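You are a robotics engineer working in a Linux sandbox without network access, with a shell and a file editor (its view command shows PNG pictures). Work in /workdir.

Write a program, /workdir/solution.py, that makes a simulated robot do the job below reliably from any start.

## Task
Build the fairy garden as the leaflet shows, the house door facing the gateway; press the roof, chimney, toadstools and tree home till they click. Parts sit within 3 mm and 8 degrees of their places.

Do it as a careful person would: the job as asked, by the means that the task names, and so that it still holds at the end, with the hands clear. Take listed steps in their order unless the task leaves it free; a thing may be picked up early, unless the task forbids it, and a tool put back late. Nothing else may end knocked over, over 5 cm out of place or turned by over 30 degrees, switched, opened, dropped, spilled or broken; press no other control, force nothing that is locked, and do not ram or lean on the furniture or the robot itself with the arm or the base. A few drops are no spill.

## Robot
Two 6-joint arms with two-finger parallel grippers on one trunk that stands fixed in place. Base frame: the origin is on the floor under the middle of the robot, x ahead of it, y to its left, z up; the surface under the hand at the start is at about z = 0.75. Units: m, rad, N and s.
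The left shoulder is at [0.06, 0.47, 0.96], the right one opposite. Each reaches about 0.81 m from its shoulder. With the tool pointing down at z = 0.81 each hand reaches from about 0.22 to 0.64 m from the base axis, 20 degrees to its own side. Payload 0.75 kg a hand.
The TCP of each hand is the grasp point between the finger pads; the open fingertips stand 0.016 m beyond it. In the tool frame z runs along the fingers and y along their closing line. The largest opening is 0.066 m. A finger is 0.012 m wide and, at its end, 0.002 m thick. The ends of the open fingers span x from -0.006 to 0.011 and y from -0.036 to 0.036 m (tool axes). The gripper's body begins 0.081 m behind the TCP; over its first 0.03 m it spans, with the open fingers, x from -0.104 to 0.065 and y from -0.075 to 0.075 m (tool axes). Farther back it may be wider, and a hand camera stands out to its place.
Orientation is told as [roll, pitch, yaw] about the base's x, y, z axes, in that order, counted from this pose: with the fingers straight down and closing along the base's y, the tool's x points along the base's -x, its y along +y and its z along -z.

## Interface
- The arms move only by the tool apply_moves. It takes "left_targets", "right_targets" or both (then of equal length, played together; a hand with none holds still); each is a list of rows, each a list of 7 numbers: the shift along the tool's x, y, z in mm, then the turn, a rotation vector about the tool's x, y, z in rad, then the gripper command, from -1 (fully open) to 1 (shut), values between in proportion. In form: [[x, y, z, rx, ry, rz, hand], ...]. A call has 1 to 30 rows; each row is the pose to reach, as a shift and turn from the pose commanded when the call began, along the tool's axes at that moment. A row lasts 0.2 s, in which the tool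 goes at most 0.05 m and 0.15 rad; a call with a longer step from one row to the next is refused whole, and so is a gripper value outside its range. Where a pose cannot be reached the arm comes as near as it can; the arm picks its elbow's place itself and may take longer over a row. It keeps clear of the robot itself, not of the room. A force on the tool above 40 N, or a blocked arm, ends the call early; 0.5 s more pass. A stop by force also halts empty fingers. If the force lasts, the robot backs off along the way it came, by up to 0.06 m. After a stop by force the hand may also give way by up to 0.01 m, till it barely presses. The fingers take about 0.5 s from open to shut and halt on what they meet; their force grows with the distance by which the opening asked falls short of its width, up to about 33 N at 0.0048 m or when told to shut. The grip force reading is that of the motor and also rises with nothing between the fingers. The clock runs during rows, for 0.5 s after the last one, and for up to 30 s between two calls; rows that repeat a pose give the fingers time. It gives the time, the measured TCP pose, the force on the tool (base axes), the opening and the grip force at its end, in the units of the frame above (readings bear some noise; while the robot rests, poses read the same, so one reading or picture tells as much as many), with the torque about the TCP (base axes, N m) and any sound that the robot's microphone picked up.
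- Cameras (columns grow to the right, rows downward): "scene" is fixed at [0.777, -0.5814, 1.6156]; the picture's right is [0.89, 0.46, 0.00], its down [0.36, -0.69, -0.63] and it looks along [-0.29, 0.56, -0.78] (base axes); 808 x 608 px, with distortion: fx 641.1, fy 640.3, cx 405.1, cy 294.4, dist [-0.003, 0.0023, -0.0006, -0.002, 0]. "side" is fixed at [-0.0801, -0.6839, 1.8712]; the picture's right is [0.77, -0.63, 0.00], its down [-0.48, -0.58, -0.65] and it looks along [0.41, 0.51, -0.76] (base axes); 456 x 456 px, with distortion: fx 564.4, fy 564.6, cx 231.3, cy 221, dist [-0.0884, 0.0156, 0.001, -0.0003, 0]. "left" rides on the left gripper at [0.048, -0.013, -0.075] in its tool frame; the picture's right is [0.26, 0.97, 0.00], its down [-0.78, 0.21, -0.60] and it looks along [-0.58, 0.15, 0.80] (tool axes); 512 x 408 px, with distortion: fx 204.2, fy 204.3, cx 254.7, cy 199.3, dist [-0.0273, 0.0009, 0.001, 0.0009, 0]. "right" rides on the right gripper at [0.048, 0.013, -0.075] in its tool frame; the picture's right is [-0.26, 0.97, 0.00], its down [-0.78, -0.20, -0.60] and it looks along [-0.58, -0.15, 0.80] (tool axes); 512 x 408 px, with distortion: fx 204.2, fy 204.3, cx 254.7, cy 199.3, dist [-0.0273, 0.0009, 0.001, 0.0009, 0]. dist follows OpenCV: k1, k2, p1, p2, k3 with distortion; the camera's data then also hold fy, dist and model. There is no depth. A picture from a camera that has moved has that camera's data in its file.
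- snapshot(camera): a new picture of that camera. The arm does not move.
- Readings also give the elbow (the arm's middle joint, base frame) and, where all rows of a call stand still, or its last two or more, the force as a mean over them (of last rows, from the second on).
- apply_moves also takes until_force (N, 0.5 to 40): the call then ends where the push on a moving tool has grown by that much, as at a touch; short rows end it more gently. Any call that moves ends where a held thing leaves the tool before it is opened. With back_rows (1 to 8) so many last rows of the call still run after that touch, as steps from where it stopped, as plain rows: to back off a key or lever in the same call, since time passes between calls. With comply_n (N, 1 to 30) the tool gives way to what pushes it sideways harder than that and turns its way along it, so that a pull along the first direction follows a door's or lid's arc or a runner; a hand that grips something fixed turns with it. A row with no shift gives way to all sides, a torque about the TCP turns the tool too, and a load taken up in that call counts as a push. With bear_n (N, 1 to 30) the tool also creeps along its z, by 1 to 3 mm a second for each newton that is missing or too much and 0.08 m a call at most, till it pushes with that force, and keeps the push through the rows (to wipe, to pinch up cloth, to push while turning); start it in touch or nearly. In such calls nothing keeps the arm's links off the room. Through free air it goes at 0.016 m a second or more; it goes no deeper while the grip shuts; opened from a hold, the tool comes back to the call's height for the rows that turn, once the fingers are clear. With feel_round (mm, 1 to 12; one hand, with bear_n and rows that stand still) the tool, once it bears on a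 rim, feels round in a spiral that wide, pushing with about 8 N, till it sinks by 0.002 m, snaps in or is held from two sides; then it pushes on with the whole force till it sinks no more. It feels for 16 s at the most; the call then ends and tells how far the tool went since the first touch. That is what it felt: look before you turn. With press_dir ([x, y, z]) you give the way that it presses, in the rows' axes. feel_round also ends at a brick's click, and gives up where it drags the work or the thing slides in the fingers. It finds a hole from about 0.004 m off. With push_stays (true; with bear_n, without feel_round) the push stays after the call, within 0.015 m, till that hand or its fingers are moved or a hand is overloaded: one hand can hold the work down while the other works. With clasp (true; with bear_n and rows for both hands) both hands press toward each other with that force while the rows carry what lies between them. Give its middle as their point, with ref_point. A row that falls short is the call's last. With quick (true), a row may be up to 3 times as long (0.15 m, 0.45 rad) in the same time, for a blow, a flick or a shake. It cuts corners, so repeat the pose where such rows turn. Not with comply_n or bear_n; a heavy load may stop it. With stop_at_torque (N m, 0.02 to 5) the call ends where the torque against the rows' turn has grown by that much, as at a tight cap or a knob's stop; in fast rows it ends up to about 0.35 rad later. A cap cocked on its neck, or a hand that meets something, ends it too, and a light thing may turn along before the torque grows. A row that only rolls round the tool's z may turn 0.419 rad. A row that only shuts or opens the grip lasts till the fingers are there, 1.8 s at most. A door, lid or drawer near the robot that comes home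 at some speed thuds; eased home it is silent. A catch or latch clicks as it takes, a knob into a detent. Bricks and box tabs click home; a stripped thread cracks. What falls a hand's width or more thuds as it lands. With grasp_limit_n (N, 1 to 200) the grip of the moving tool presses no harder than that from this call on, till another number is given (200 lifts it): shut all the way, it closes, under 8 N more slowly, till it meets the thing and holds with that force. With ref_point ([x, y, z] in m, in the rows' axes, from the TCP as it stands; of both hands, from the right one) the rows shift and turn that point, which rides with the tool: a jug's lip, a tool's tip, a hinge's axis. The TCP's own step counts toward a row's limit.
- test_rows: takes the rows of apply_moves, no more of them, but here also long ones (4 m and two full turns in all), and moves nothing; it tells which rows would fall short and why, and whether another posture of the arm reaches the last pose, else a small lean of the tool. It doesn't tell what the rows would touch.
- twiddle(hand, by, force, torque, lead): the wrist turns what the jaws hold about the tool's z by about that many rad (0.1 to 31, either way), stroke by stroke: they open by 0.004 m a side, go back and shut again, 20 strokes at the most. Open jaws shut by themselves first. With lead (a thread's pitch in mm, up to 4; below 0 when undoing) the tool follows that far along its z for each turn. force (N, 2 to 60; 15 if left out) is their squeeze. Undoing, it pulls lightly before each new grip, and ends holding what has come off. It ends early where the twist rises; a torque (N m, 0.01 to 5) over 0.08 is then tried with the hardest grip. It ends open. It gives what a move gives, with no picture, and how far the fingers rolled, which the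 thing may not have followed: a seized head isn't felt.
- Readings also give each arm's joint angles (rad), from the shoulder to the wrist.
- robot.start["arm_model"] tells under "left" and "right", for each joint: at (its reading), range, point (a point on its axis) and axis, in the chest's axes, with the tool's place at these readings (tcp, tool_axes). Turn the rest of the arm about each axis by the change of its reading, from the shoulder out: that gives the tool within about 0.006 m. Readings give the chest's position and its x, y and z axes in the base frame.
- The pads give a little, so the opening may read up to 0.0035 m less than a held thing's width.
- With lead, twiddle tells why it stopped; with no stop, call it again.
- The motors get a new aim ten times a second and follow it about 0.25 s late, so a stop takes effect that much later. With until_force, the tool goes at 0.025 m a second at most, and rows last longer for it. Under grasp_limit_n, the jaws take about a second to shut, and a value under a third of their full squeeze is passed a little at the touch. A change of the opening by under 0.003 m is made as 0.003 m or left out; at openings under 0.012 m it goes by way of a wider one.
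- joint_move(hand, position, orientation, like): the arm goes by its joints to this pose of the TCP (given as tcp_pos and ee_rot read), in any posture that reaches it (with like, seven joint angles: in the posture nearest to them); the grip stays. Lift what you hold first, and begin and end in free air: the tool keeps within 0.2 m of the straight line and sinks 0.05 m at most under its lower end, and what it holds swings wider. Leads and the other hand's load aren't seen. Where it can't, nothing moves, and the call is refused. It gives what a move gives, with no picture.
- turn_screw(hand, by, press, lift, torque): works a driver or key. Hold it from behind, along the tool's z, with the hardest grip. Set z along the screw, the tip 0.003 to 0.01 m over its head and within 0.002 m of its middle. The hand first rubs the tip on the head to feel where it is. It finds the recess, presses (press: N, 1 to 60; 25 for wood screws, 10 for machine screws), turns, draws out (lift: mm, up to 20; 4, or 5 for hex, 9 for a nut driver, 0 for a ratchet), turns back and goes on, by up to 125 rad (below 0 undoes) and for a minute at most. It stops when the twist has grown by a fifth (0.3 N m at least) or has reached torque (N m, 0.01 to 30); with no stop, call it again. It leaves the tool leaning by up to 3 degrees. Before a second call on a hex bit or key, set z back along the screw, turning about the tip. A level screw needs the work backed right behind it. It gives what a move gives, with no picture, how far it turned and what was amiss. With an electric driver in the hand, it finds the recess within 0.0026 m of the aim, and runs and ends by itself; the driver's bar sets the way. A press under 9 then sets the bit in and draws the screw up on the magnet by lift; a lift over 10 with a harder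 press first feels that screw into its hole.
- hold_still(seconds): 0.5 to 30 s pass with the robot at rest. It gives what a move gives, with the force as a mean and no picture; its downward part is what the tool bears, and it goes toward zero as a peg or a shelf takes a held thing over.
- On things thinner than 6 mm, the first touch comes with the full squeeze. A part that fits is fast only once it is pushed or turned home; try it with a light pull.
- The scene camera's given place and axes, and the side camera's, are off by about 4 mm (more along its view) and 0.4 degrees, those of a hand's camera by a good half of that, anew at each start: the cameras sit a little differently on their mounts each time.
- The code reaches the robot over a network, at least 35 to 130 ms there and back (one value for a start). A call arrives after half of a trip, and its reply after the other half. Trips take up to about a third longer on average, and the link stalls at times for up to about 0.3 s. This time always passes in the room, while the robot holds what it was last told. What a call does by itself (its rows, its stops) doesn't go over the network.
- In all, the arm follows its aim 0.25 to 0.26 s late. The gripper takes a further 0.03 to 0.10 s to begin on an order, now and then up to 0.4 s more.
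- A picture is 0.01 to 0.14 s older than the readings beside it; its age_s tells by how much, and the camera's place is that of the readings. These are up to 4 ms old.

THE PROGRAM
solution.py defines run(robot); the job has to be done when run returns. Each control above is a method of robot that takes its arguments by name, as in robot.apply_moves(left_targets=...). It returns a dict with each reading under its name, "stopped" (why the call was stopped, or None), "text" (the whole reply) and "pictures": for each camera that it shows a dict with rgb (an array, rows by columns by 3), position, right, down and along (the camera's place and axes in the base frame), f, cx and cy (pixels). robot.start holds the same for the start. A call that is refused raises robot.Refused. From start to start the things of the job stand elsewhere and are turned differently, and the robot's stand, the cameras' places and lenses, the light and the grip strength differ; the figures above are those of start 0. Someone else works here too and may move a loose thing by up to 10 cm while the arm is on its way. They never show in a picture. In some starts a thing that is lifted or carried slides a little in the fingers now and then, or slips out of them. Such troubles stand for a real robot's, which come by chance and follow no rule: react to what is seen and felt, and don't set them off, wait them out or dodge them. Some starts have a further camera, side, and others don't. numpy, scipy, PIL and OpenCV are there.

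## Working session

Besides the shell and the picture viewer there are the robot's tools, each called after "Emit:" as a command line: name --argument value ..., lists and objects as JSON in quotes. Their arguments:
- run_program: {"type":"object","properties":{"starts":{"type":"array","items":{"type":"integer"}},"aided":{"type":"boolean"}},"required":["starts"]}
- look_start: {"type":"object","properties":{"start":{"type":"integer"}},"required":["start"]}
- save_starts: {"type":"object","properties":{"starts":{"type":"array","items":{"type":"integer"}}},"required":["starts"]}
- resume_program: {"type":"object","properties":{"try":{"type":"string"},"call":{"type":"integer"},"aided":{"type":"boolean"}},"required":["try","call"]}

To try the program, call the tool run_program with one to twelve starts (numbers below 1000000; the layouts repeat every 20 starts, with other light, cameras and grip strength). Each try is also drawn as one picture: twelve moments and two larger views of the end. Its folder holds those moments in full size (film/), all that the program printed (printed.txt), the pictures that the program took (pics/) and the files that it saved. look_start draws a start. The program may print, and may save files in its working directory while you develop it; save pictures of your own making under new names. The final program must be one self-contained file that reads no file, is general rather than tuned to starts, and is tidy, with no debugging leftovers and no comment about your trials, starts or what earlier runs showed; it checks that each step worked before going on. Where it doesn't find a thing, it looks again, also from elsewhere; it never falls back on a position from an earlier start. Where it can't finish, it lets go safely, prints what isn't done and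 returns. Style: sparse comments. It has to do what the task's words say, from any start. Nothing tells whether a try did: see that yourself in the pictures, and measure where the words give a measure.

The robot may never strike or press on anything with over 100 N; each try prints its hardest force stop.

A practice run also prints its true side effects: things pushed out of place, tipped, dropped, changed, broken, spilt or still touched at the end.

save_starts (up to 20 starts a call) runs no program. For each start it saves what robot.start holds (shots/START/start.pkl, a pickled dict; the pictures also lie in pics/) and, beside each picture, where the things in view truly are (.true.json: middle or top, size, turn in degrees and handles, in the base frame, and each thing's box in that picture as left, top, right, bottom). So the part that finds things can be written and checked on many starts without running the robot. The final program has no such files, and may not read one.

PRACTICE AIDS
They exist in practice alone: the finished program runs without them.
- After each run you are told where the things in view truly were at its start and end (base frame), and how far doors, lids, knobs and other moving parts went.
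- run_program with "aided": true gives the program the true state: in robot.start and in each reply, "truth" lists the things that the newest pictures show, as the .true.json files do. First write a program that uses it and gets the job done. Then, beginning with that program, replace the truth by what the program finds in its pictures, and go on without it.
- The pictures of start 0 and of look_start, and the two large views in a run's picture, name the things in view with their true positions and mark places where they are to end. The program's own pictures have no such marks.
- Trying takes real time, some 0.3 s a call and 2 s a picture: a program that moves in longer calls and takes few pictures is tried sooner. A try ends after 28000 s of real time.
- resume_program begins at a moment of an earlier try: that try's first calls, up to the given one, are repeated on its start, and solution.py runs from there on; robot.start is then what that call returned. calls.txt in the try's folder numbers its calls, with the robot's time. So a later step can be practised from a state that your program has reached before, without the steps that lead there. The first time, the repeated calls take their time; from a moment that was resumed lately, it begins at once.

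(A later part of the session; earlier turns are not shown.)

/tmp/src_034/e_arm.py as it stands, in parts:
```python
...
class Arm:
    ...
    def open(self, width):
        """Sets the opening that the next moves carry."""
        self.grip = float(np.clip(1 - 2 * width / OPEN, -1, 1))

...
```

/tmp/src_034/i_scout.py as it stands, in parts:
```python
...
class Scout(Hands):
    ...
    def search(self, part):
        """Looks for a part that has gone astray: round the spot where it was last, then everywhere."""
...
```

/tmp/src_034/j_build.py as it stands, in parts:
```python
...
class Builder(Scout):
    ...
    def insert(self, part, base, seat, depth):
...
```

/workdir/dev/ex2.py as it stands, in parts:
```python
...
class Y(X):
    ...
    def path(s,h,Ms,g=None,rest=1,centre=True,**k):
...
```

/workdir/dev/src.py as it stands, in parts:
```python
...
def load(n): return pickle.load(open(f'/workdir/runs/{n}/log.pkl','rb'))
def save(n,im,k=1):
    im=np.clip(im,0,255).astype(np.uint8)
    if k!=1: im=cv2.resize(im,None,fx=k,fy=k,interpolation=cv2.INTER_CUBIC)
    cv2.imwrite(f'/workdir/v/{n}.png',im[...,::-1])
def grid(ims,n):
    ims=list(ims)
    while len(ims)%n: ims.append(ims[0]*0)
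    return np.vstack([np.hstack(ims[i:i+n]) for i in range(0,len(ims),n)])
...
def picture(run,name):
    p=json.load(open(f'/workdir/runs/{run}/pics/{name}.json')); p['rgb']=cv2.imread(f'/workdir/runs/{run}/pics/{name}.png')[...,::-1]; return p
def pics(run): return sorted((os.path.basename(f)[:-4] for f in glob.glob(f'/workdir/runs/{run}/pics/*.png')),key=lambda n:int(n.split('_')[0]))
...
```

View /workdir/v/a.png

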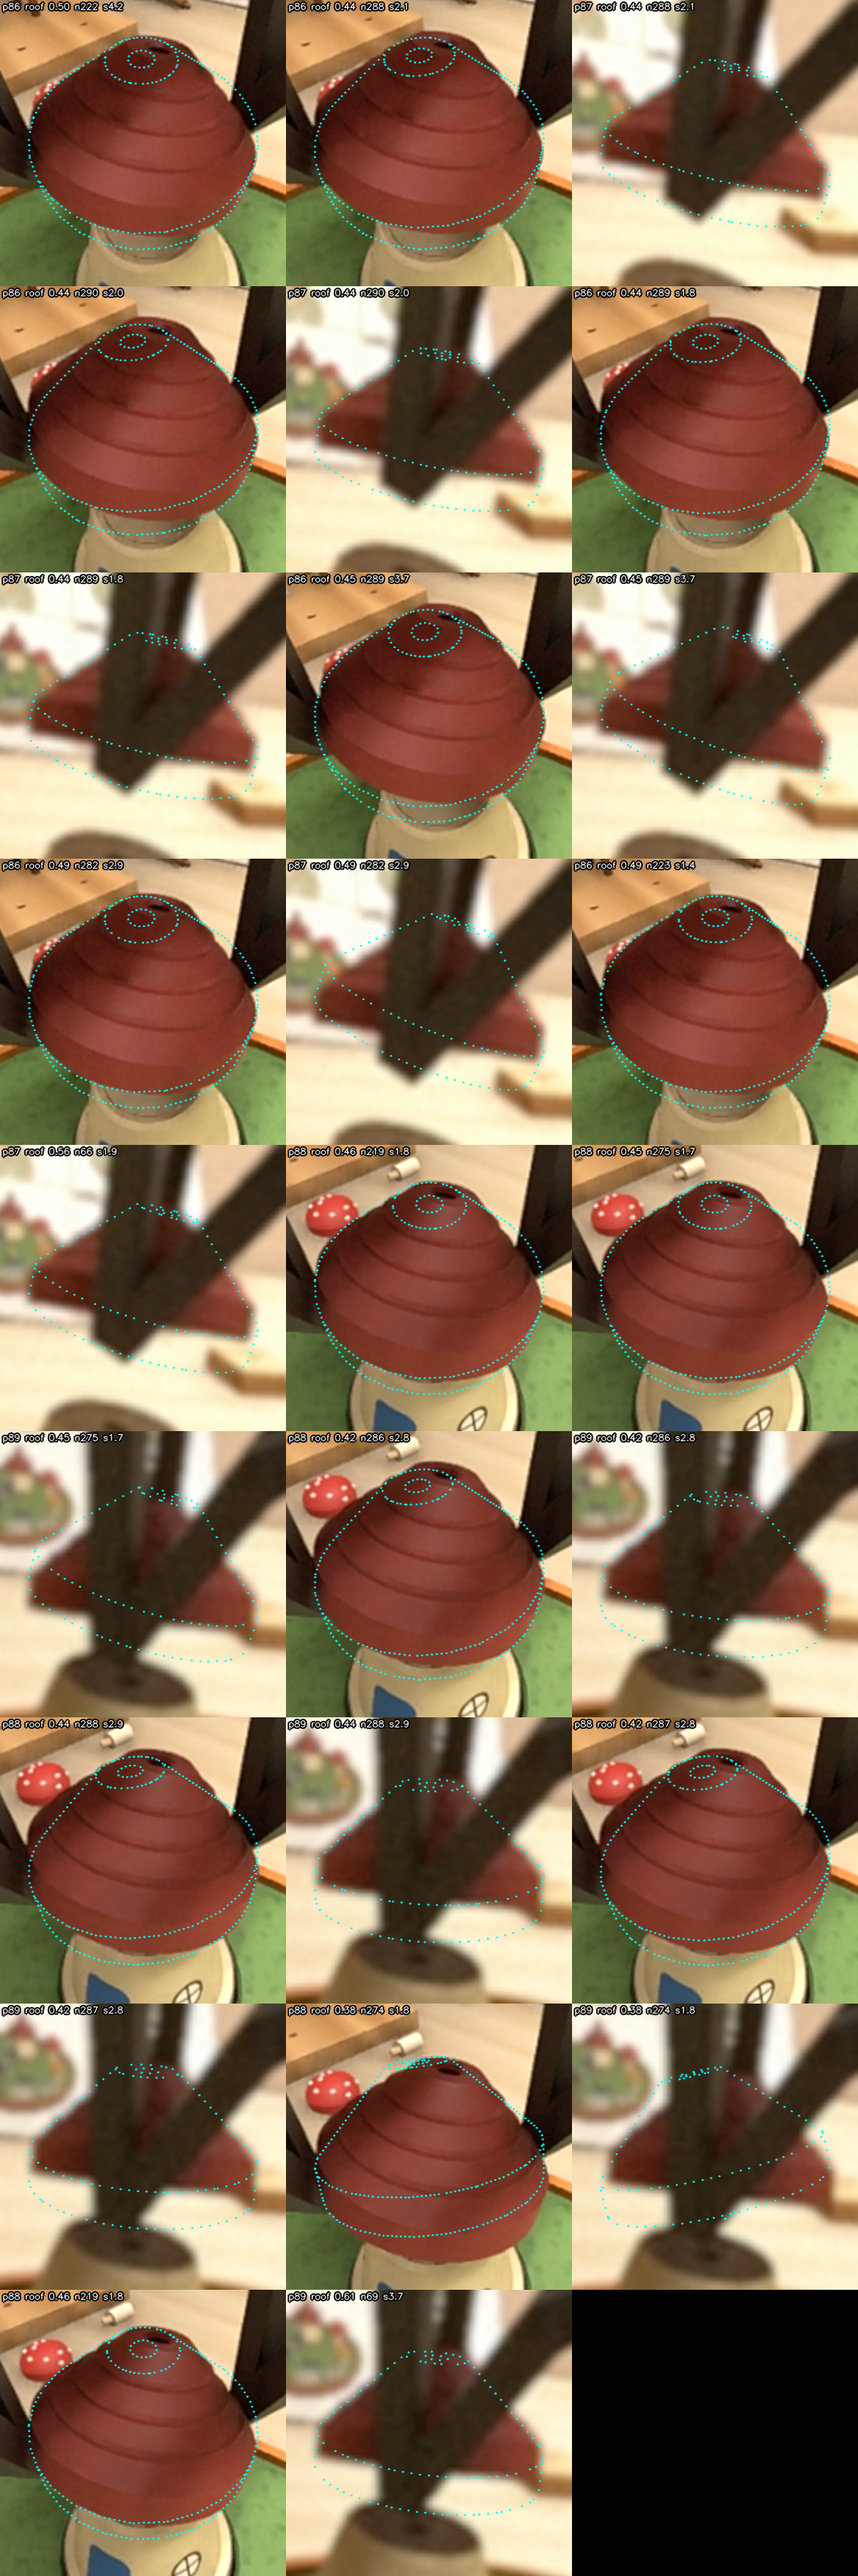

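```bash
cd /workdir; python - <<'E'
import glob,re,collections,numpy as np
D=collections.defaultdict(list); low=[]
for f in sorted(glob.glob('runs/03[1-4]*/dev.txt')):
    cur=None
    for l in open(f):
        m=re.search(r'===== (.*) clock',l)
        if m: cur=m[1]
        m=re.search(r'in hand ([\d.]+)',l)
        if m:
            D[cur].append(float(m[1]))
            if float(m[1])<0.66: low.append((f.split('/')[1][4:],cur,int(l[:4]),float(m[1])))
for k,v in D.items(): print(k,len(v),np.percentile(v,[0,2,5,20,50,95]).round(2))
g=collections.defaultdict(list)
for a,b,c,d in low: g[a,b].append(f'{c}:{d}')
for k,v in g.items(): print(k,*v)
E
sed -n '/^ 50[0-9] /,/^ 700 /p' runs/034_start117/dev.txt | grep -v "study\|direct" | cut -c1-170 | head -80
```

```text
round stone 60 [0.72 0.73 0.74 0.78 0.82 0.88]
square stone 63 [0.75 0.76 0.78 0.81 0.83 0.89]
three-sided stone 51 [0.73 0.75 0.78 0.81 0.83 0.89]
house 63 [0.74 0.75 0.75 0.78 0.81 0.87]
roof 72 [0.5  0.51 0.53 0.61 0.82 0.89]
chimney 67 [0.78 0.78 0.79 0.84 0.86 0.89]
tall stalk 73 [0.76 0.76 0.79 0.82 0.85 0.88]
short stalk 68 [0.79 0.81 0.81 0.82 0.84 0.89]
red cap 60 [0.84 0.85 0.88 0.9  0.93 0.95]
orange cap 54 [0.76 0.78 0.8  0.83 0.85 0.89]
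flower pot 52 [0.72 0.77 0.78 0.8  0.83 0.9 ]
tree 59 [0.64 0.65 0.67 0.73 0.8  0.87]
fence 1 55 [0.66 0.66 0.69 0.72 0.75 0.8 ]
fence 2 57 [0.65 0.65 0.68 0.72 0.76 0.81]
fence 3 53 [0.65 0.65 0.66 0.69 0.73 0.81]
gateway 52 [0.76 0.77 0.78 0.8  0.82 0.87]
('start66', 'fence 3') 1130:0.65
('start82', 'tree') 697:0.64
('start83', 'fence 2') 800:0.65 807:0.65
('start83', 'fence 3') 861:0.65
('start112', 'roof') 403:0.56 409:0.61 416:0.57 428:0.51 433:0.61 439:0.53 445:0.58 452:0.53 465:0.55 476:0.57 492:0.51 509:0.59 516:0.54 523:0.6 534:0.5 543:0.65 555:0.62 562:0.58
('start119', 'tree') 867:0.65
 500 p106   left True 0.88 [-0.2 -0.6 -0.4 -8.0 13.0 7.9] | true-est [0.1 1.4 0.7] yaw -116 tilt 0 z 97.0
 500 p106 ===== tall stalk clock 778.80 cpu 91
 503 p107   ends 0.11 0.90 0.80
 503 p107   wedged left 0.70 [2.1 2.7 -0.8 37.5 0.6 120.4] 0.05 0.07
 503 p107   via left 0 0.70 [330.0 327.2 757.4]
 505 p108   aim 0.92 [-0.4 -1.3 -2.4]
 516 p108 pick tall stalk left tilt 15.10 off [2.4 3.8 -2.7 28.0 -1.1 118.9] width 53.00 54.50
 523 p108 put tall stalk [-0.1 0.2 -1.7 -2.3 -0.2 4.2] [0.0 -0.2 3.6]
 528 p109   ends 0.17 0.72 0.66
 530 p110   aim 0.80 [0.4 -0.5 -0.4]
 541 p110 pick tall stalk left tilt 24.56 off [0.6 0.1 0.3 0.3 5.2 0.8] width 13.30 14.80
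 547 p112   ends 0.30 0.84 0.71
 547 p112   ends 0.31 0.81 0.80
 547 p112   in hand 0.84 [1.2 0.1 -0.5 0.4 9.7 -1.2] [0.0 0.0 0.0]
 555 p114   in hand 0.85 [1.2 0.4 -0.8 1.3 5.7 -2.9] [0.0 0.0 0.0]
 557 p114   at [0.0 0.0] [0.8 0.4 1.0 -5.0 2.4 1.7] | true-est [0.6 0.4 0.7] yaw -75 tilt 0 z 31.0
 560 p114   in [0.4 -1.8 6.2 -18.4 6.4 -5.2] [-2.8 6.2 6.9]
 568 p116   in hand 0.86 [1.1 0.5 -0.9 0.3 11.2 -0.7] [0.0 0.0 0.0]
 569 p116   at [0.0 0.0] [-0.2 0.8 2.7 16.8 1.2 -2.5] | true-est [0.5 0.2 0.1] yaw -75 tilt 1 z 33.0
 572 p116   in [0.6 -1.6 6.8 2.2 2.6 -0.1] [-2.7 4.9 6.4]
 581 p118   in hand 0.86 [1.7 0.6 -2.1 1.0 38.1 -2.8] [0.0 0.0 0.0]
 582 p118   at [0.0 0.0] [2.3 0.7 3.1 30.5 5.6 6.1] | true-est [1.2 -0.3 -0.4] yaw -75 tilt 2 z 33.0
 585 p118   in [0.7 -0.7 6.5 15.0 6.1 -1.4] [-2.0 5.4 5.9]
 594 p120   in hand 0.86 [2.2 0.7 -2.3 1.1 47.9 -3.3] [0.0 0.0 0.0]
 596 p120   at [1.2 0.0] [-0.4 0.2 0.6 10.6 0.3 -6.3] | true-est [0.5 0.8 0.1] yaw -75 tilt 1 z 31.0
 599 p120   in [0.9 -2.2 6.2 -2.5 -1.1 -11.1] [-3.8 5.0 7.4]
 607 p122   in hand 0.83 [3.1 0.6 -4.2 -0.0 97.0 -1.2] [0.0 0.0 0.0]
 609 p122   at [0.0 1.2] [-0.5 0.9 3.3 24.0 9.7 12.3] | true-est [0.4 0.3 0.4] yaw -74 tilt 2 z 33.0
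 612 p122   in [-0.0 1.0 6.6 15.0 5.9 14.2] [-1.7 1.1 3.0]
 620 p124   in hand 0.85 [2.8 0.3 -4.1 0.5 94.5 -1.9] [0.0 0.0 0.0]
 622 p124   at [-1.2 0.0] [-0.8 -0.1 1.1 1.5 5.0 -11.1] | true-est [-0.1 0.8 0.7] yaw -76 tilt 1 z 32.0
 625 p124   in [-0.2 -3.1 6.9 -12.0 -1.4 -6.7] [-2.1 3.5 5.2]
 633 p126   in hand 0.83 [3.0 0.1 -5.0 -0.9 34.8 1.3] [0.0 0.0 0.0]
 633 p126   again [-0.0 0.6 -0.6 -56.2 -3.8 -3.1]
 640 p128   in hand 0.83 [3.1 0.1 -5.7 0.5 118.4 -2.0] [0.0 0.0 0.0]
 640 p128   again [0.8 -0.0 1.8 82.5 8.1 -7.7]
 648 p130   in hand 0.85 [3.0 0.2 -5.5 -0.8 54.3 0.9] [0.0 0.0 0.0]
 648 p130   again [-0.7 -1.5 -0.4 -65.2 -7.0 3.8]
 655 p132   in hand 0.85 [3.3 0.5 -5.9 0.1 128.2 -2.2] [0.0 0.0 0.0]
 655 p132   again [1.0 0.8 1.4 79.8 9.1 -10.6]
 662 p134   in hand 0.84 [3.6 0.1 -6.3 0.9 131.8 -2.9] [0.0 0.0 0.0]
 663 p134   at [-1.9 -1.1] [-0.5 1.2 0.2 8.8 5.1 3.5] | true-est [0.5 0.8 0.5] yaw -75 tilt 1 z 30.0
 666 p134   in [-0.4 -2.1 7.2 -9.9 -3.4 -4.2] [-1.5 4.3 6.9]
 675 p136   in hand 0.85 [2.8 0.6 -5.9 -1.9 62.7 3.5] [0.0 0.0 0.0]
 675 p136   again [-0.3 -0.5 -0.0 -60.1 1.2 -1.0]
 682 p138   in hand 0.85 [2.9 0.6 -6.5 -0.1 138.3 -2.5] [0.0 0.0 0.0]
 682 p138   again [0.3 1.3 -1.5 82.1 17.9 7.2]
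 682 p138 MISHAP the tall stalk doesn't go in
 694 p138 put tall stalk [0.1 0.0 1.2 -0.7 -1.7 -5.9] [-5.3 1.9 19.9]
 701 p140   ends 0.43 0.72 0.60
 703 p141   aim 0.77 [-0.6 -0.4 -0.1]
 713 p141 pick tall stalk left tilt 29.51 off [-0.8 -0.9 -2.6 -6.9 7.2 2.7] width 13.30 14.80
 718 p143   in hand 0.83 [0.5 0.2 -1.2 1.4 4.4 -2.2] [0.0 0.0 0.0]
 726 p145   in hand 0.81 [0.1 0.8 -1.3 0.8 6.6 -1.8] [0.0 0.0 0.0]
 728 p145   at [0.0 0.0] [-0.0 0.3 0.9 -6.0 7.4 14.2] | true-est [0.9 0.3 0.8] yaw 15 tilt 1 z 31.0
 731 p145   in [0.1 0.1 1.8 -8.4 7.6 12.1] [-0.7 3.7 1.8]
 732 p145   press 8 1.01 [-0.3 3.6 12.5] 0
 733 p145   press 11 1.08 [1.2 3.1 15.2] 0
 734 p145    # left hand out of reach, approached as far as the arm can row 2 (row 2: the arm would meet the robot's body; short by 0.007 m and 0.017 rad)
 734 p145    # heard snap
 734 p145   press 14 1.67 [1.3 -0.7 13.1] 1
 739 p147   left True 0.76 [-0.2 0.3 -0.1 2.4 1.7 3.5] | true-est [0.7 -0.1 0.3] yaw 16 tilt 0 z 22.0
 739 p147 ===== short stalk clock 1062.80 cpu 109
 740 p147   risk left 2.91 23 False
 742 p148   ends 0.16 0.74 0.59
 742 p148   wedged left 39.14 [-4.0 3.4 -1.8 -140.0 74.8 135.3] 0.01 0.03
 742 p148   via left 0 39.14 [570.0 138.2 757.4]
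 742 p148 rake left 4.23 [-0.0 -1.0 0.0] [0.0 0.4 7.1]
 745 p149   aim 0.79 [0.6 0.9 -0.1]
 753 p149 MISHAP out of reach
 760 p150   ends 0.29 0.70 0.57
 760 p150   wedged left 5.20 [4.4 5.4 -1.8 98.5 -86.9 104.8] 0.01 0.03
 760 p150   via left 0 5.20 [570.0 138.2 757.4]
 763 p151   aim 0.77 [1.6 0.5 -2.0]
 774 p151 pick short stalk left tilt 29.61 off [6.9 4.3 -1.8 106.6 -82.0 102.7] width 13.30 14.80
 781 p151 put short stalk [-0.0 0.3 -0.4 1.0 -6.1 -3.7] [-4.1 0.6 12.8]
 792 p155 rummage short stalk 0.89 [330.4 300.1 759.0] 90.32 0.58 [297.5 -99.1 781.0] 87.72 0.37 [232.6 -182.0 779.1] 39.27
 792 p155   ends 0.35 0.59 0.53
 794 p156   aim 0.64 [1.1 0.8 0.4]
 803 p156 STOP stopped in row 1 (left hand): the held thing left the tool; the commanded pose is now the measured one
```

```bash
cd /workdir; sed -n '/^ 99[0-9] /,/^ *116[0-9] /p' runs/034_start110/dev.txt | cut -c1-170 | head -60; echo; sed -n '/^ 88[0-9] /,/^ *101[0-9] /p' runs/034_start120/dev.txt | cut -c1-170 | head -60
```

```text
 993 p203 pick fence 2 left tilt 14.40 off [-0.7 -0.6 -0.3 0.1 1.3 -4.9] width 4.00 5.60
 995 p204   stays 0.77 205 2.99 [2.7 0.3 4.1 -2.0 -1.8 1.2]
 998 p204 DROP fence 2 [425.8 42.2 958.0]
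 998 p204 MISHAP dropped on purpose
1011 p208 rummage fence 2 1.11 [517.2 -82.1 752.7] 96.44 1.07 [517.0 -81.9 753.5] 95.18 1.04 [517.0 -81.9 753.5] 93.02
1014 p209 study fence 2 1.14/1 1.06/1 0.61/4
1016 p210 study fence 2 1.47/1 1.45/1 1.44/1
1018 p211 study fence 2 1.12/1 1.07/1 1.07/1
1020 p212 study fence 2 1.48/1 1.46/1 1.44/1
1020 p212 direct fence 2 right 80.54 left 87.9 0.1 right 1.4 0.0
1020 p212   via right 7.13 1.74 [480.0 -131.9 752.9]
1022 p213   aim 0.71 [0.9 0.2 -0.1]
1032 p213 pick fence 2 right tilt 9.93 off [-0.2 -0.9 -0.9 4.8 -7.0 3.7] width 48.80 48.60
1039 p213 put fence 2 [0.6 1.3 0.9 8.3 -3.4 3.6] [-1.8 -0.8 6.9]
1044 p214 study fence 2 1.42/2 1.41/2 1.01/15
1044 p214 direct fence 2 right 3.39 left inf 0.1 right 0.2 0.0
1046 p215   aim 0.69 [-0.3 1.0 -0.4]
1057 p215 pick fence 2 right tilt 35.49 off [-1.8 -0.5 0.9 3.1 5.7 -10.7] width 48.80 48.60
1064 p215 put fence 2 [1.2 0.7 0.3 0.7 2.1 1.9] [-4.7 -3.3 4.6]
1069 p216 study fence 2 1.29/1 1.26/2
1069 p216 direct fence 2 right 3.39 left inf 0.1 right 0.5 0.0
1071 p217   aim 0.69 [0.4 1.3 -0.1]
1083 p217 pick fence 2 right tilt 35.68 off [-1.4 0.6 1.2 5.7 11.0 -3.5] width 48.80 48.60
1090 p217 put fence 2 [0.2 0.4 0.1 -1.8 -1.2 7.7] [-5.6 -3.3 4.0]
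1095 p218 study fence 2 1.25/1 1.25/1 0.65/5
1095 p218 direct fence 2 right 3.38 left inf 0.1 right 0.5 0.0
1097 p219   aim 0.70 [0.1 1.8 -0.2]
1108 p219 pick fence 2 right tilt 35.29 off [-2.1 -0.4 1.1 10.4 7.8 -6.7] width 48.80 48.60
1115 p219 put fence 2 [0.8 1.0 0.2 3.3 -5.8 3.1] [-4.0 -2.6 4.8]
1118 p219 MISHAP the fence 2 can't be brought home
1125 p220 study fence 2 1.22/2 1.21/2 1.14/1
1125 p220 direct fence 2 right 3.50 left inf 0.1 right 0.6 0.0
1127 p221   aim 0.70 [1.1 0.3 1.4]
1138 p221 pick fence 2 right tilt 35.67 off [-2.0 0.9 0.7 5.9 0.5 -3.1] width 48.80 48.60
1144 p223   in hand 0.75 [-3.1 -0.8 -0.9 -5.3 5.0 10.7] [0.0 0.0 0.0]
1150 p225   in hand 0.74 [-3.7 -0.8 0.5 -9.4 3.1 10.3] [0.0 0.0 0.0]
1151 p225   at [0.0 0.0] [0.8 0.7 0.1 0.1 0.4 1.2] | true-est [0.7 -0.3 -0.3] yaw -104 tilt 1 z 29.0
1154 p225   in [0.4 0.6 0.2 -0.3 2.2 2.2] [-1.6 -4.1 5.3]
1155 p225   press 4 -0.04 [-2.5 -3.8 8.5] 0
1160 p227   left False 0.80 [0.2 1.0 0.8 21.0 -9.0 0.4] | true-est [0.0 -0.6 -0.6] yaw -104 tilt 0 z 22.0

 880 p186 DROP fence 1 [428.6 252.4 919.7]
 880 p186 MISHAP dropped on purpose
 893 p190 rummage fence 1 1.19 [426.1 253.1 788.9] 1.45
 895 p191 study fence 1
 897 p192 study fence 1 0.55/427 0.46/446 0.37/498
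 899 p193 study fence 1 0.35/242
 901 p194 study fence 1 0.69/394 0.58/431 0.56/406
 901 p194 rummage fence 1 1.11 [426.0 253.5 789.3] 0.70 0.83 [339.8 -176.3 745.1] 114.15 0.76 [337.3 -187.8 740.2] 111.91
 903 p195 study fence 1 0.85/459 0.70/392
 905 p196 study fence 1 0.74/416 0.64/423 0.60/431
 907 p197 study fence 1 0.45/292 0.36/242
 909 p198 study fence 1
 909 p198 rummage fence 1 1.14 [426.0 253.9 787.9] 2.51 0.87 [325.5 -158.2 755.0] 64.73 0.87 [294.0 -140.6 759.8] 74.28
 909 p198 direct fence 1 left 0.02 left 0.0 0.0 right inf 0.0
 911 p199   aim 0.72 [0.1 -0.2 -1.4]
 922 p199 pick fence 1 left tilt 3.90 off [0.2 0.1 1.1 1.3 -1.3 -4.5] width 5.00 5.60
 926 p199 DROP fence 1 [392.7 104.8 919.6]
 926 p199 MISHAP dropped on purpose
 939 p203 rummage fence 1 1.15 [490.4 57.6 752.8] 92.50 1.13 [490.5 57.6 752.8] 92.99 1.05 [328.3 -125.4 767.4] 126.45
 941 p204 study fence 1 1.41/1 1.02/14 0.95/14
 942 p205 study fence 1 1.40/0 1.36/1 0.94/14
 942 p205 direct fence 1 left inf left 2.7 0.0 right 101.1 0.0
 942 p205   via left 33.03 3.58 [300.0 221.8 752.9]
 942 p205   passing left inf None
 944 p206   aim 0.69 [0.0 -0.1 -0.9]
 954 p206 pick fence 1 left tilt 12.10 off [-0.6 0.3 -1.5 -1.7 -10.7 2.3] width 0.00 48.60
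 957 p206 MISHAP the fence 1 isn't between the fingers
 964 p207 study fence 1 1.14/37 1.12/37 0.77/50
 966 p208 study fence 1 1.32/1 1.28/1 1.28/1
 966 p208 direct fence 1 left inf left inf 0.0 right 70.4 0.0
 966 p208   wedged right 42.81 [-4.9 -5.9 -1.8 -140.0 140.0 140.0] 0.05 0.06
 966 p208   via right 0 42.81 [450.0 -161.9 752.9]
 966 p208 rake right 1.51 [-0.3 1.0 0.0] [8.3 -30.8 0.7]
 969 p209   aim 0.59 [0.2 2.0 -0.0]
 981 p210 study fence 1 1.34/4 1.32/4 1.30/4
 981 p210 direct fence 1 left inf left inf 0.0 right 76.6 0.0
 981 p210   wedged right 37.38 [-4.4 -4.9 -0.0 -138.3 81.3 3.3] 0.05 0.06
 981 p210   via right 0 37.38 [450.0 -161.9 752.9]
 981 p210 rake left 1.53 [-0.5 0.9 0.0] [16.4 -28.4 1.0]
 983 p211   aim 0.66 [-0.5 -0.7 0.5]
 994 p212 study fence 1 1.40/11 1.36/11 0.86/5
 994 p212 direct fence 1 left inf left 53.2 0.0 right 78.1 0.0
 994 p212   wedged left 1.83 [3.0 -5.2 -1.1 -65.5 -140.0 22.6] 0.05 0.06
 994 p212   via left 0 1.83 [450.0 -161.9 752.9]
 996 p213   aim 0.76 [-0.8 -0.4 -1.4]
1006 p213 pick fence 1 left tilt 8.82 off [3.2 -3.1 -6.8 -69.1 -144.9 26.5] width 0.00 48.60
1009 p213 MISHAP the fence 1 isn't between the fingers
1009 p213 ===== fence 2 clock 1679.20 cpu 311
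1014 p213 direct fence 2 left 0.22 left 0.0 0.1 right inf 0.0
```

```bash
cd /workdir; sed -n '/^ 47[0-9] /,/^ 62[0-9] /p' runs/034_start116/dev.txt | cut -c1-190 | head -64; echo;  sed -n '/^ *109[0-9] /,/^ *116[0-9] /p' runs/034_start116/dev.txt | cut -c1-190 | head -30; echo; sed -n '/^ 90[0-9] /,/^ *107[0-9] /p' runs/034_start109/dev.txt | grep -v found | cut -c1-190 | head -50
```

```text
 475 p103 pick chimney right tilt 38.99 off [0.5 0.6 -0.5 -10.2 -2.4 9.8] width 13.40 14.80
 478 p103    # heard thud
 479 p103 DROP chimney [548.3 -200.8 896.5]
 479 p103 MISHAP dropped on purpose
 492 p107 rummage chimney 1.41 [490.0 -91.6 755.7] 87.47 0.73 [497.8 302.0 787.7] 118.63 0.65 [504.0 211.5 765.1] 118.02
 494 p108 study chimney 1.58/1 0.79/127 0.72/379
 495 p109 study chimney 1.59/0 0.81/128 0.70/378
 495 p109 direct chimney right 3.10 left 29.3 0.0 right 0.0 0.2
 497 p110   aim 0.79 [-0.4 -0.2 -0.7]
 506 p110 STOP stopped in row 1 (right hand): the held thing left the tool; the commanded pose is now the measured one
 507 p110 pick chimney right tilt 23.60 off [-1.2 0.3 -1.9 -9.8 -3.7 13.2] width 13.40 14.80
 511 p110 DROP chimney [461.0 -33.4 897.2]
 511 p110 MISHAP dropped on purpose
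 526 p114 rummage chimney 0.67 [479.9 45.4 767.1] 84.04 0.64 [550.8 385.9 764.7] 121.85 0.59 [428.8 126.5 780.0] 89.44
 529 p115 study chimney 1.24/315 0.78/182 0.78/171
 531 p116 study chimney 1.17/304 0.93/351 0.13/102
 533 p117 study chimney 1.16/19 1.02/191 0.57/4
 536 p118 study chimney 0.64/203 0.61/50
 538 p119 study chimney 0.76/205
 540 p120 study chimney
 542 p121 study chimney 0.49/177
 542 p121 rummage chimney 1.10 [654.2 -299.4 755.0] 45.81 0.73 [420.4 -31.0 786.7] 73.61 0.69 [666.9 -96.7 756.4] 18.25
 542 p121 direct chimney right 32.65 left inf 0.0 right 28.7 0.2
 542 p121   wedged right 2.37 [2.8 3.9 -1.6 127.7 43.7 -30.5] 0.01 0.03
 542 p121   via right 0 2.37 [390.0 -166.7 755.1]
 544 p122   aim 0.53 [2.0 2.6 -0.6]
 556 p122 pick chimney right tilt 38.87 off [6.5 4.5 -2.9 130.7 37.8 -23.2] width 0.00 14.80
 559 p122 MISHAP the chimney isn't between the fingers
 566 p123 study chimney 0.64/9
 568 p124 study chimney
 570 p125 study chimney 0.95/167 0.74/186
 572 p126 study chimney 0.58/7
 572 p126 rummage chimney 1.01 [693.9 -139.3 759.3] 58.33 0.73 [651.8 -301.0 764.3] 164.63 0.62 [700.9 -117.7 754.0] 85.22
 572 p126 direct chimney right 3.76 left inf 0.0 right 3.5 0.2
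 574 p127 MISHAP the chimney has moved
 574 p127 ===== tall stalk clock 967.40 cpu 190
 587 p131 rummage tall stalk 1.01 [195.2 87.1 757.7] 89.26 0.66 [439.7 -113.5 745.0] 77.38 0.57 [307.2 -123.2 752.8] 96.57
 589 p132 study tall stalk 1.34/2 1.33/2 0.28/83
 589 p132   ends 0.36 0.71 0.64
 590 p133 study tall stalk 1.33/0 1.32/0 0.29/83
 590 p133   ends 0.43 0.71 0.64
 590 p133 direct tall stalk right 108.68 left 107.8 0.1 right 107.8 0.0
 590 p133   wedged right 31.05 [-3.9 -1.5 -1.9 -113.8 75.1 -136.0] 0.01 0.02
 590 p133   via right 0 31.05 [390.0 -152.8 757.4]
 590 p133 rake left 111.15 [0.7 0.7 0.0] [-11.1 -11.1 6.5]
 590 p133 MISHAP the tall stalk can't be gripped
 597 p134 study tall stalk 1.12/1 1.12/1 0.73/325
 599 p135 study tall stalk 1.23/1 0.43/330 0.38/213
 599 p135   ends 0.49 0.73 0.67
 599 p135 direct tall stalk right 109.28 left 107.8 0.1 right 107.9 0.0
 599 p135   wedged right 33.56 [-1.6 -1.8 -1.4 -120.5 -124.0 -139.3] 0.01 0.02
 599 p135   via right 0 33.56 [390.0 -152.8 757.4]
 599 p135 rake left 111.26 [0.7 0.7 0.0] [-11.1 -11.1 6.6]
 599 p135 MISHAP the tall stalk can't be gripped
 606 p136 study tall stalk 1.13/0 1.13/0 0.56/280
 608 p137 study tall stalk 1.28/1 0.44/215 0.25/272
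 608 p137   ends 0.55 0.73 0.67
 608 p137 direct tall stalk right 109.54 left 108.7 0.1 right 108.5 0.0
 608 p137   wedged right 41.32 [-2.9 -0.9 -1.9 -30.7 87.5 -140.0] 0.01 0.02
 608 p137   via right 0 41.32 [390.0 -152.8 757.4]
 608 p137 rake left 112.23 [0.7 0.7 0.0] [-11.1 -11.1 6.6]
 608 p137 MISHAP the tall stalk can't be gripped
 615 p138 study tall stalk 1.15/1 1.14/1 0.65/321
 617 p139 study tall stalk 1.21/1 0.44/305 0.38/159

1090 p238   left False 0.82 [1.5 0.6 -0.8 13.6 -23.2 -10.9] | true-est [-0.0 -0.0 0.3] yaw 0 tilt 0 z 22.0
1090 p238 ===== review clock 1830.00 cpu 382
1094 p240   left False 0.85 [0.0 -0.4 -0.9 4.4 -13.2 -3.5] | true-est [0.0 0.0 -0.5] yaw -55 tilt 0 z 21.0
1094 p240   left False 0.82 [-0.1 -0.3 -1.6 9.9 -18.0 -7.9] | true-est [0.0 0.0 -0.5] yaw -90 tilt 0 z 21.0
1094 p240   left False 0.83 [0.3 0.4 -1.4 1.8 -6.6 -6.1] | true-est [6.6 0.1 -0.5] yaw -120 tilt 0 z 21.0
1094 p240   door 0 845.96 81.17
1094 p240   left False 0.85 [0.3 -0.3 -0.1 -2.6 5.8 4.1] | true-est [0.0 1.0 0.0] yaw 5 tilt 0 z 21.0
1094 p240   left True 0.86 [0.3 -0.3 0.3 5.6 -5.3 -2.9] | true-est [0.0 1.0 0.7] yaw 28 tilt 0 z 68.0
1094 p240   left True 0.88 [0.2 0.2 -0.6 -0.5 -2.0 5.2] | true-est [-0.0 -0.0 0.6] yaw -1 tilt 0 z 52.0
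1094 p240   left False 0.78 [-0.9 0.8 -1.0 -16.4 14.0 2.2] | true-est [-1.0 -0.0 5.4] yaw 138 tilt 0 z 21.0
1094 p240   left True 0.79 [0.7 0.2 -0.5 3.9 -16.9 -17.5] 
1094 p240   left False 0.77 [0.0 0.6 0.8 17.9 -9.9 -1.1] | true-est [-0.6 -0.9 -0.6] yaw -138 tilt 0 z 22.0
1094 p240   left False 0.77 [0.3 1.3 1.4 25.3 -20.7 -13.8] | true-est [-0.4 -0.3 -0.6] yaw -103 tilt 0 z 22.0
1094 p240   left False 0.79 [-0.3 0.2 0.6 11.3 6.3 3.6] | true-est [0.1 0.6 -0.6] yaw -48 tilt 0 z 22.0
1094 p240   left False 0.82 [-0.1 -0.2 -0.1 10.9 3.5 0.6] | true-est [-0.0 -0.0 0.3] yaw 0 tilt 0 z 22.0
1094 p240 doubted []
1094 p240 ===== chimney clock 1837.50 cpu 390
1097 p241 study chimney 0.90/9 0.56/22
1099 p242 study chimney
1101 p243 study chimney 0.67/348
1103 p244 study chimney
1103 p244 rummage chimney 0.75 [440.5 126.7 764.8] 152.82 0.72 [693.0 -131.4 755.9] 112.43 0.67 [468.7 64.5 794.6] 21.29
1103 p244 direct chimney left inf left inf 0.0 right 42.2 0.2
1103 p244   wedged right 31.71 [-3.7 3.6 -1.6 -104.0 22.5 140.0] 0.01 0.03
1103 p244   via right 0 31.71 [450.0 -136.7 755.1]
1103 p244 rake right 51.39 [0.7 -0.7 0.0] [-5.1 5.1 7.9]
1103 p244 MISHAP the chimney can't be gripped
1110 p245 study chimney
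1112 p246 study chimney
1114 p247 study chimney 0.83/3 0.72/352 0.51/36

 900 p178   stays 0.78 168 5.29 [-1.7 -2.3 -2.8 -16.7 4.2 8.4]
 902 p178    # heard thud
 903 p178 DROP fence 1 [272.7 -61.8 919.4]
 903 p178 MISHAP dropped on purpose
 916 p182 rummage fence 1
 951 p198 rack 0.75
 951 p198 leaflet 0.63
 988 p215 STOP stopped in row 3 (left hand): the arm was blocked (hand on something outside); the commanded pose is now the measured one
 988 p215 MISHAP stopped in row 3 (left hand): the arm was blocked (hand on something outside); the commanded pose is now the measured one
1027 p231 rack 0.75
1027 p231 leaflet 0.63
1064 p248 STOP stopped in row 3 (left hand): the arm was blocked (hand on something outside); the commanded pose is now the measured one
1064 p248 MISHAP stopped in row 3 (left hand): the arm was blocked (hand on something outside); the commanded pose is now the measured one
1103 p264 rack 0.74
1103 p264 leaflet 0.64
1140 p281 STOP stopped in row 3 (left hand): the arm was blocked (hand on something outside); the commanded pose is now the measured one
1140 p281 MISHAP stopped in row 3 (left hand): the arm was blocked (hand on something outside); the commanded pose is now the measured one
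1140 p281 ===== fence 2 clock 1849.60 cpu 208
1179 p297 rack 0.75
1179 p297 leaflet 0.63
1216 p314 STOP stopped in row 3 (left hand): the arm was blocked (hand on something outside); the commanded pose is now the measured one
1216 p314 MISHAP stopped in row 3 (left hand): the arm was blocked (hand on something outside); the commanded pose is now the measured one
1255 p330 rack 0.75
1255 p330 leaflet 0.62
1271 p338 CRASH Traceback (most recent call last):
  File "/workdir/dev/job.py", line 74, in main
    body(B)
    ~~~~^^^
  File "solution.py", line 6, in <lambda>
    main(robot,lambda B:(chancy(B,0.12,seed),B.begin(),B.build(),B.end()))
                                                       ~~~~~~~^^
  File "/workdir/src/j_build.py", line 503, in build
    self.persist(4, self.install, self.named[name], self.named[base], seat, depth * MM)
    ~~~~~~~~~~~~^^^^^^^^^^^^^^^^^^^^^^^^^^^^^^^^^^^^^^^^^^^^^^^^^^^^^^^^^^^^^^^^^^^^^^^
  File "/workdir/src/j_build.py", line 483, in persist
    action(*arguments)
    ~~~~~~^^^^^^^^^^^^
  File "/workdir/src/j_build.py", line 430, in install
    self.mind_saucer()
    ~~~~~~~~~~~~~~~~^^
  File "/workdir/src/j_build.py", line 230, in mind_saucer
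    self.survey()
    ~~~~~~~~~~~^^
  File "/workdir/src/i_scout.py", line 113, in survey
    self.overview += self.comb(sorted(COMBED, key=lambda spot: spot[1]))
                     ~~~~~~~~~^^^^^^^^^^^^^^^^^^^^^^^^^^^^^^^^^^^^^^^^^^
  File "/workdir/src/i_scout.py", line 123, in comb
    if self.vantage(arm, spot + lathe((0.05, 0.03), sides=6), 0.22, dislike):
       ~~~~~~~~~~~~^^^^^^^^^^^^^^^^^^^^^^^^^^^^^^^^^^^^^^^^^^^^^^^^^^^^^^^^^
  File "/workdir/src/h_job.py", line 147, in vantage
```

```bash
cd /workdir; export OMP_NUM_THREADS=1; python - <<'E'
import sys; sys.path.insert(0,'dev')
from src import *
run='034_start109'; names=[n for n in pics(run) if n[:3]!='000']
ims=[picture(run,names[k-1])['rgb'] for k in (179,180,181,182,214,215)]
save('a',grid(ims,3))
s,L=load(run)
for c in L[980:992]:
    r=c['r']
    if c['name']!='snapshot': print([k for k in c['k']],len(list(c['k'].values())[0]),r['left_tcp_pos'],r['left_ee_rot'],r['left_joint angles'],r['left_wrist_force'],r['left_elbow'],r['stopped'])
    else: print(c['k'])
for t in L[-1]['r']['truth']: print(t['name'],t['centre'],t.get('size'),t['yaw'])
E
```

```text
['left_targets'] 15 [0.6353, 0.3329, 0.909] [-0.114, -0.288, 0.578] [0.281, 0.712, 0.0, 1.025, -0.154, 1.136, 0.887] [-6.6, 1.4, -0.3] [0.2919, 0.4032, 1.148] None
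{'camera': 'left'}
['left_targets'] 20 [0.3311, 0.5184, 0.9125] [0.064, 0.202, -1.237] [-0.024, -0.14, 0.0, 2.264, -0.25, 1.031, -1.138] [2.8, -1.7, -0.8] [0.077, 0.4701, 1.2651] None
{'camera': 'left'}
['left_targets'] 11 [0.4947, 0.491, 0.9023] [0.101, 0.438, -2.011] [0.122, 0.232, 0.0, 1.885, -0.518, 0.846, -1.599] [-3.6, -0.1, 0.2] [0.1859, 0.4541, 1.2379] None
{'camera': 'left'}
['left_targets'] 30 [0.5542, 0.5705, 1.1002] [-0.038, -0.415, -0.579] [-0.337, 0.37, 0.0, 0.984, 0.349, 1.559, -0.888] [-16.4, -22.8, -2.8] [0.215, 0.524, 1.218] None
['left_targets'] 3 [0.558, 0.5685, 1.1037] [-0.028, -0.424, -0.627] [-0.335, 0.389, 0.0, 0.946, 0.361, 1.58, -0.925] [-2.9, -2.3, -1.4] [0.2189, 0.5259, 1.2149] stopped in row 3 (left hand): the arm was blocked (hand on something outside); the commanded pose is now the measured one
['left_targets'] 2 [0.5578, 0.5684, 1.1037] [-0.031, -0.422, -0.623] [-0.335, 0.389, 0.0, 0.944, 0.361, 1.581, -0.92] [-3.2, 0.0, -2.6] [0.2189, 0.5259, 1.2149] None
['left_targets'] 1 [0.5578, 0.5685, 1.1037] [-0.031, -0.424, -0.623] [-0.335, 0.389, 0.0, 0.944, 0.361, 1.581, -0.92] [-2.8, -1.4, -2.2] [0.2189, 0.5259, 1.2149] None
['left_targets'] 6 [0.5592, 0.5674, 1.1298] [-0.044, -0.426, -0.623] [-0.335, 0.445, 0.0, 0.764, 0.374, 1.705, -0.876] [-5.5, -2.3, -3.5] [0.2329, 0.53, 1.205] None
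['right_targets'] 2 [0.5592, 0.5674, 1.1299] [-0.044, -0.426, -0.623] [-0.335, 0.445, 0.0, 0.764, 0.375, 1.707, -0.874] [-5.7, -2.2, -4.7] [0.2329, 0.53, 1.205] None
garden saucer [0.356, 0.007, 0.767] [0.254, 0.254, 0.035] -89.0
pot house [0.413, 0.033, 0.798] [0.064, 0.064, 0.054] -85.0
round stepping stone [0.357, 0.032, 0.779] [0.024, 0.024, 0.017] 125.0
square stepping stone [0.322, 0.027, 0.779] [0.022, 0.022, 0.017] -89.0
three-sided stepping stone [0.287, 0.01, 0.779] [0.028, 0.025, 0.017] 31.0
little flower pot [0.329, -0.039, 0.79] [0.032, 0.032, 0.038] -67.0
fence panel [0.28, -0.07, 0.798] [0.05, 0.006, 0.036] -48.0
fence panel [0.483, 0.354, 0.78] [0.05, 0.006, 0.036] -93.0
fence panel [0.528, 0.352, 0.78] [0.05, 0.006, 0.036] -93.0
garden gateway [0.573, 0.35, 0.798] [0.068, 0.008, 0.072] -93.0
house roof [0.413, 0.033, 0.837] [0.058, 0.058, 0.037] -173.0
chimney [0.413, 0.033, 0.861] [0.015, 0.015, 0.027] 25.0
tall stalk [0.427, -0.034, 0.799] [0.015, 0.015, 0.054] 167.0
red toadstool cap [0.427, -0.034, 0.83] [0.04, 0.04, 0.021] -134.0
short stalk [0.389, -0.075, 0.79] [0.015, 0.015, 0.037] -179.0
orange toadstool cap [0.389, -0.075, 0.811] [0.03, 0.03, 0.017] -168.0
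```

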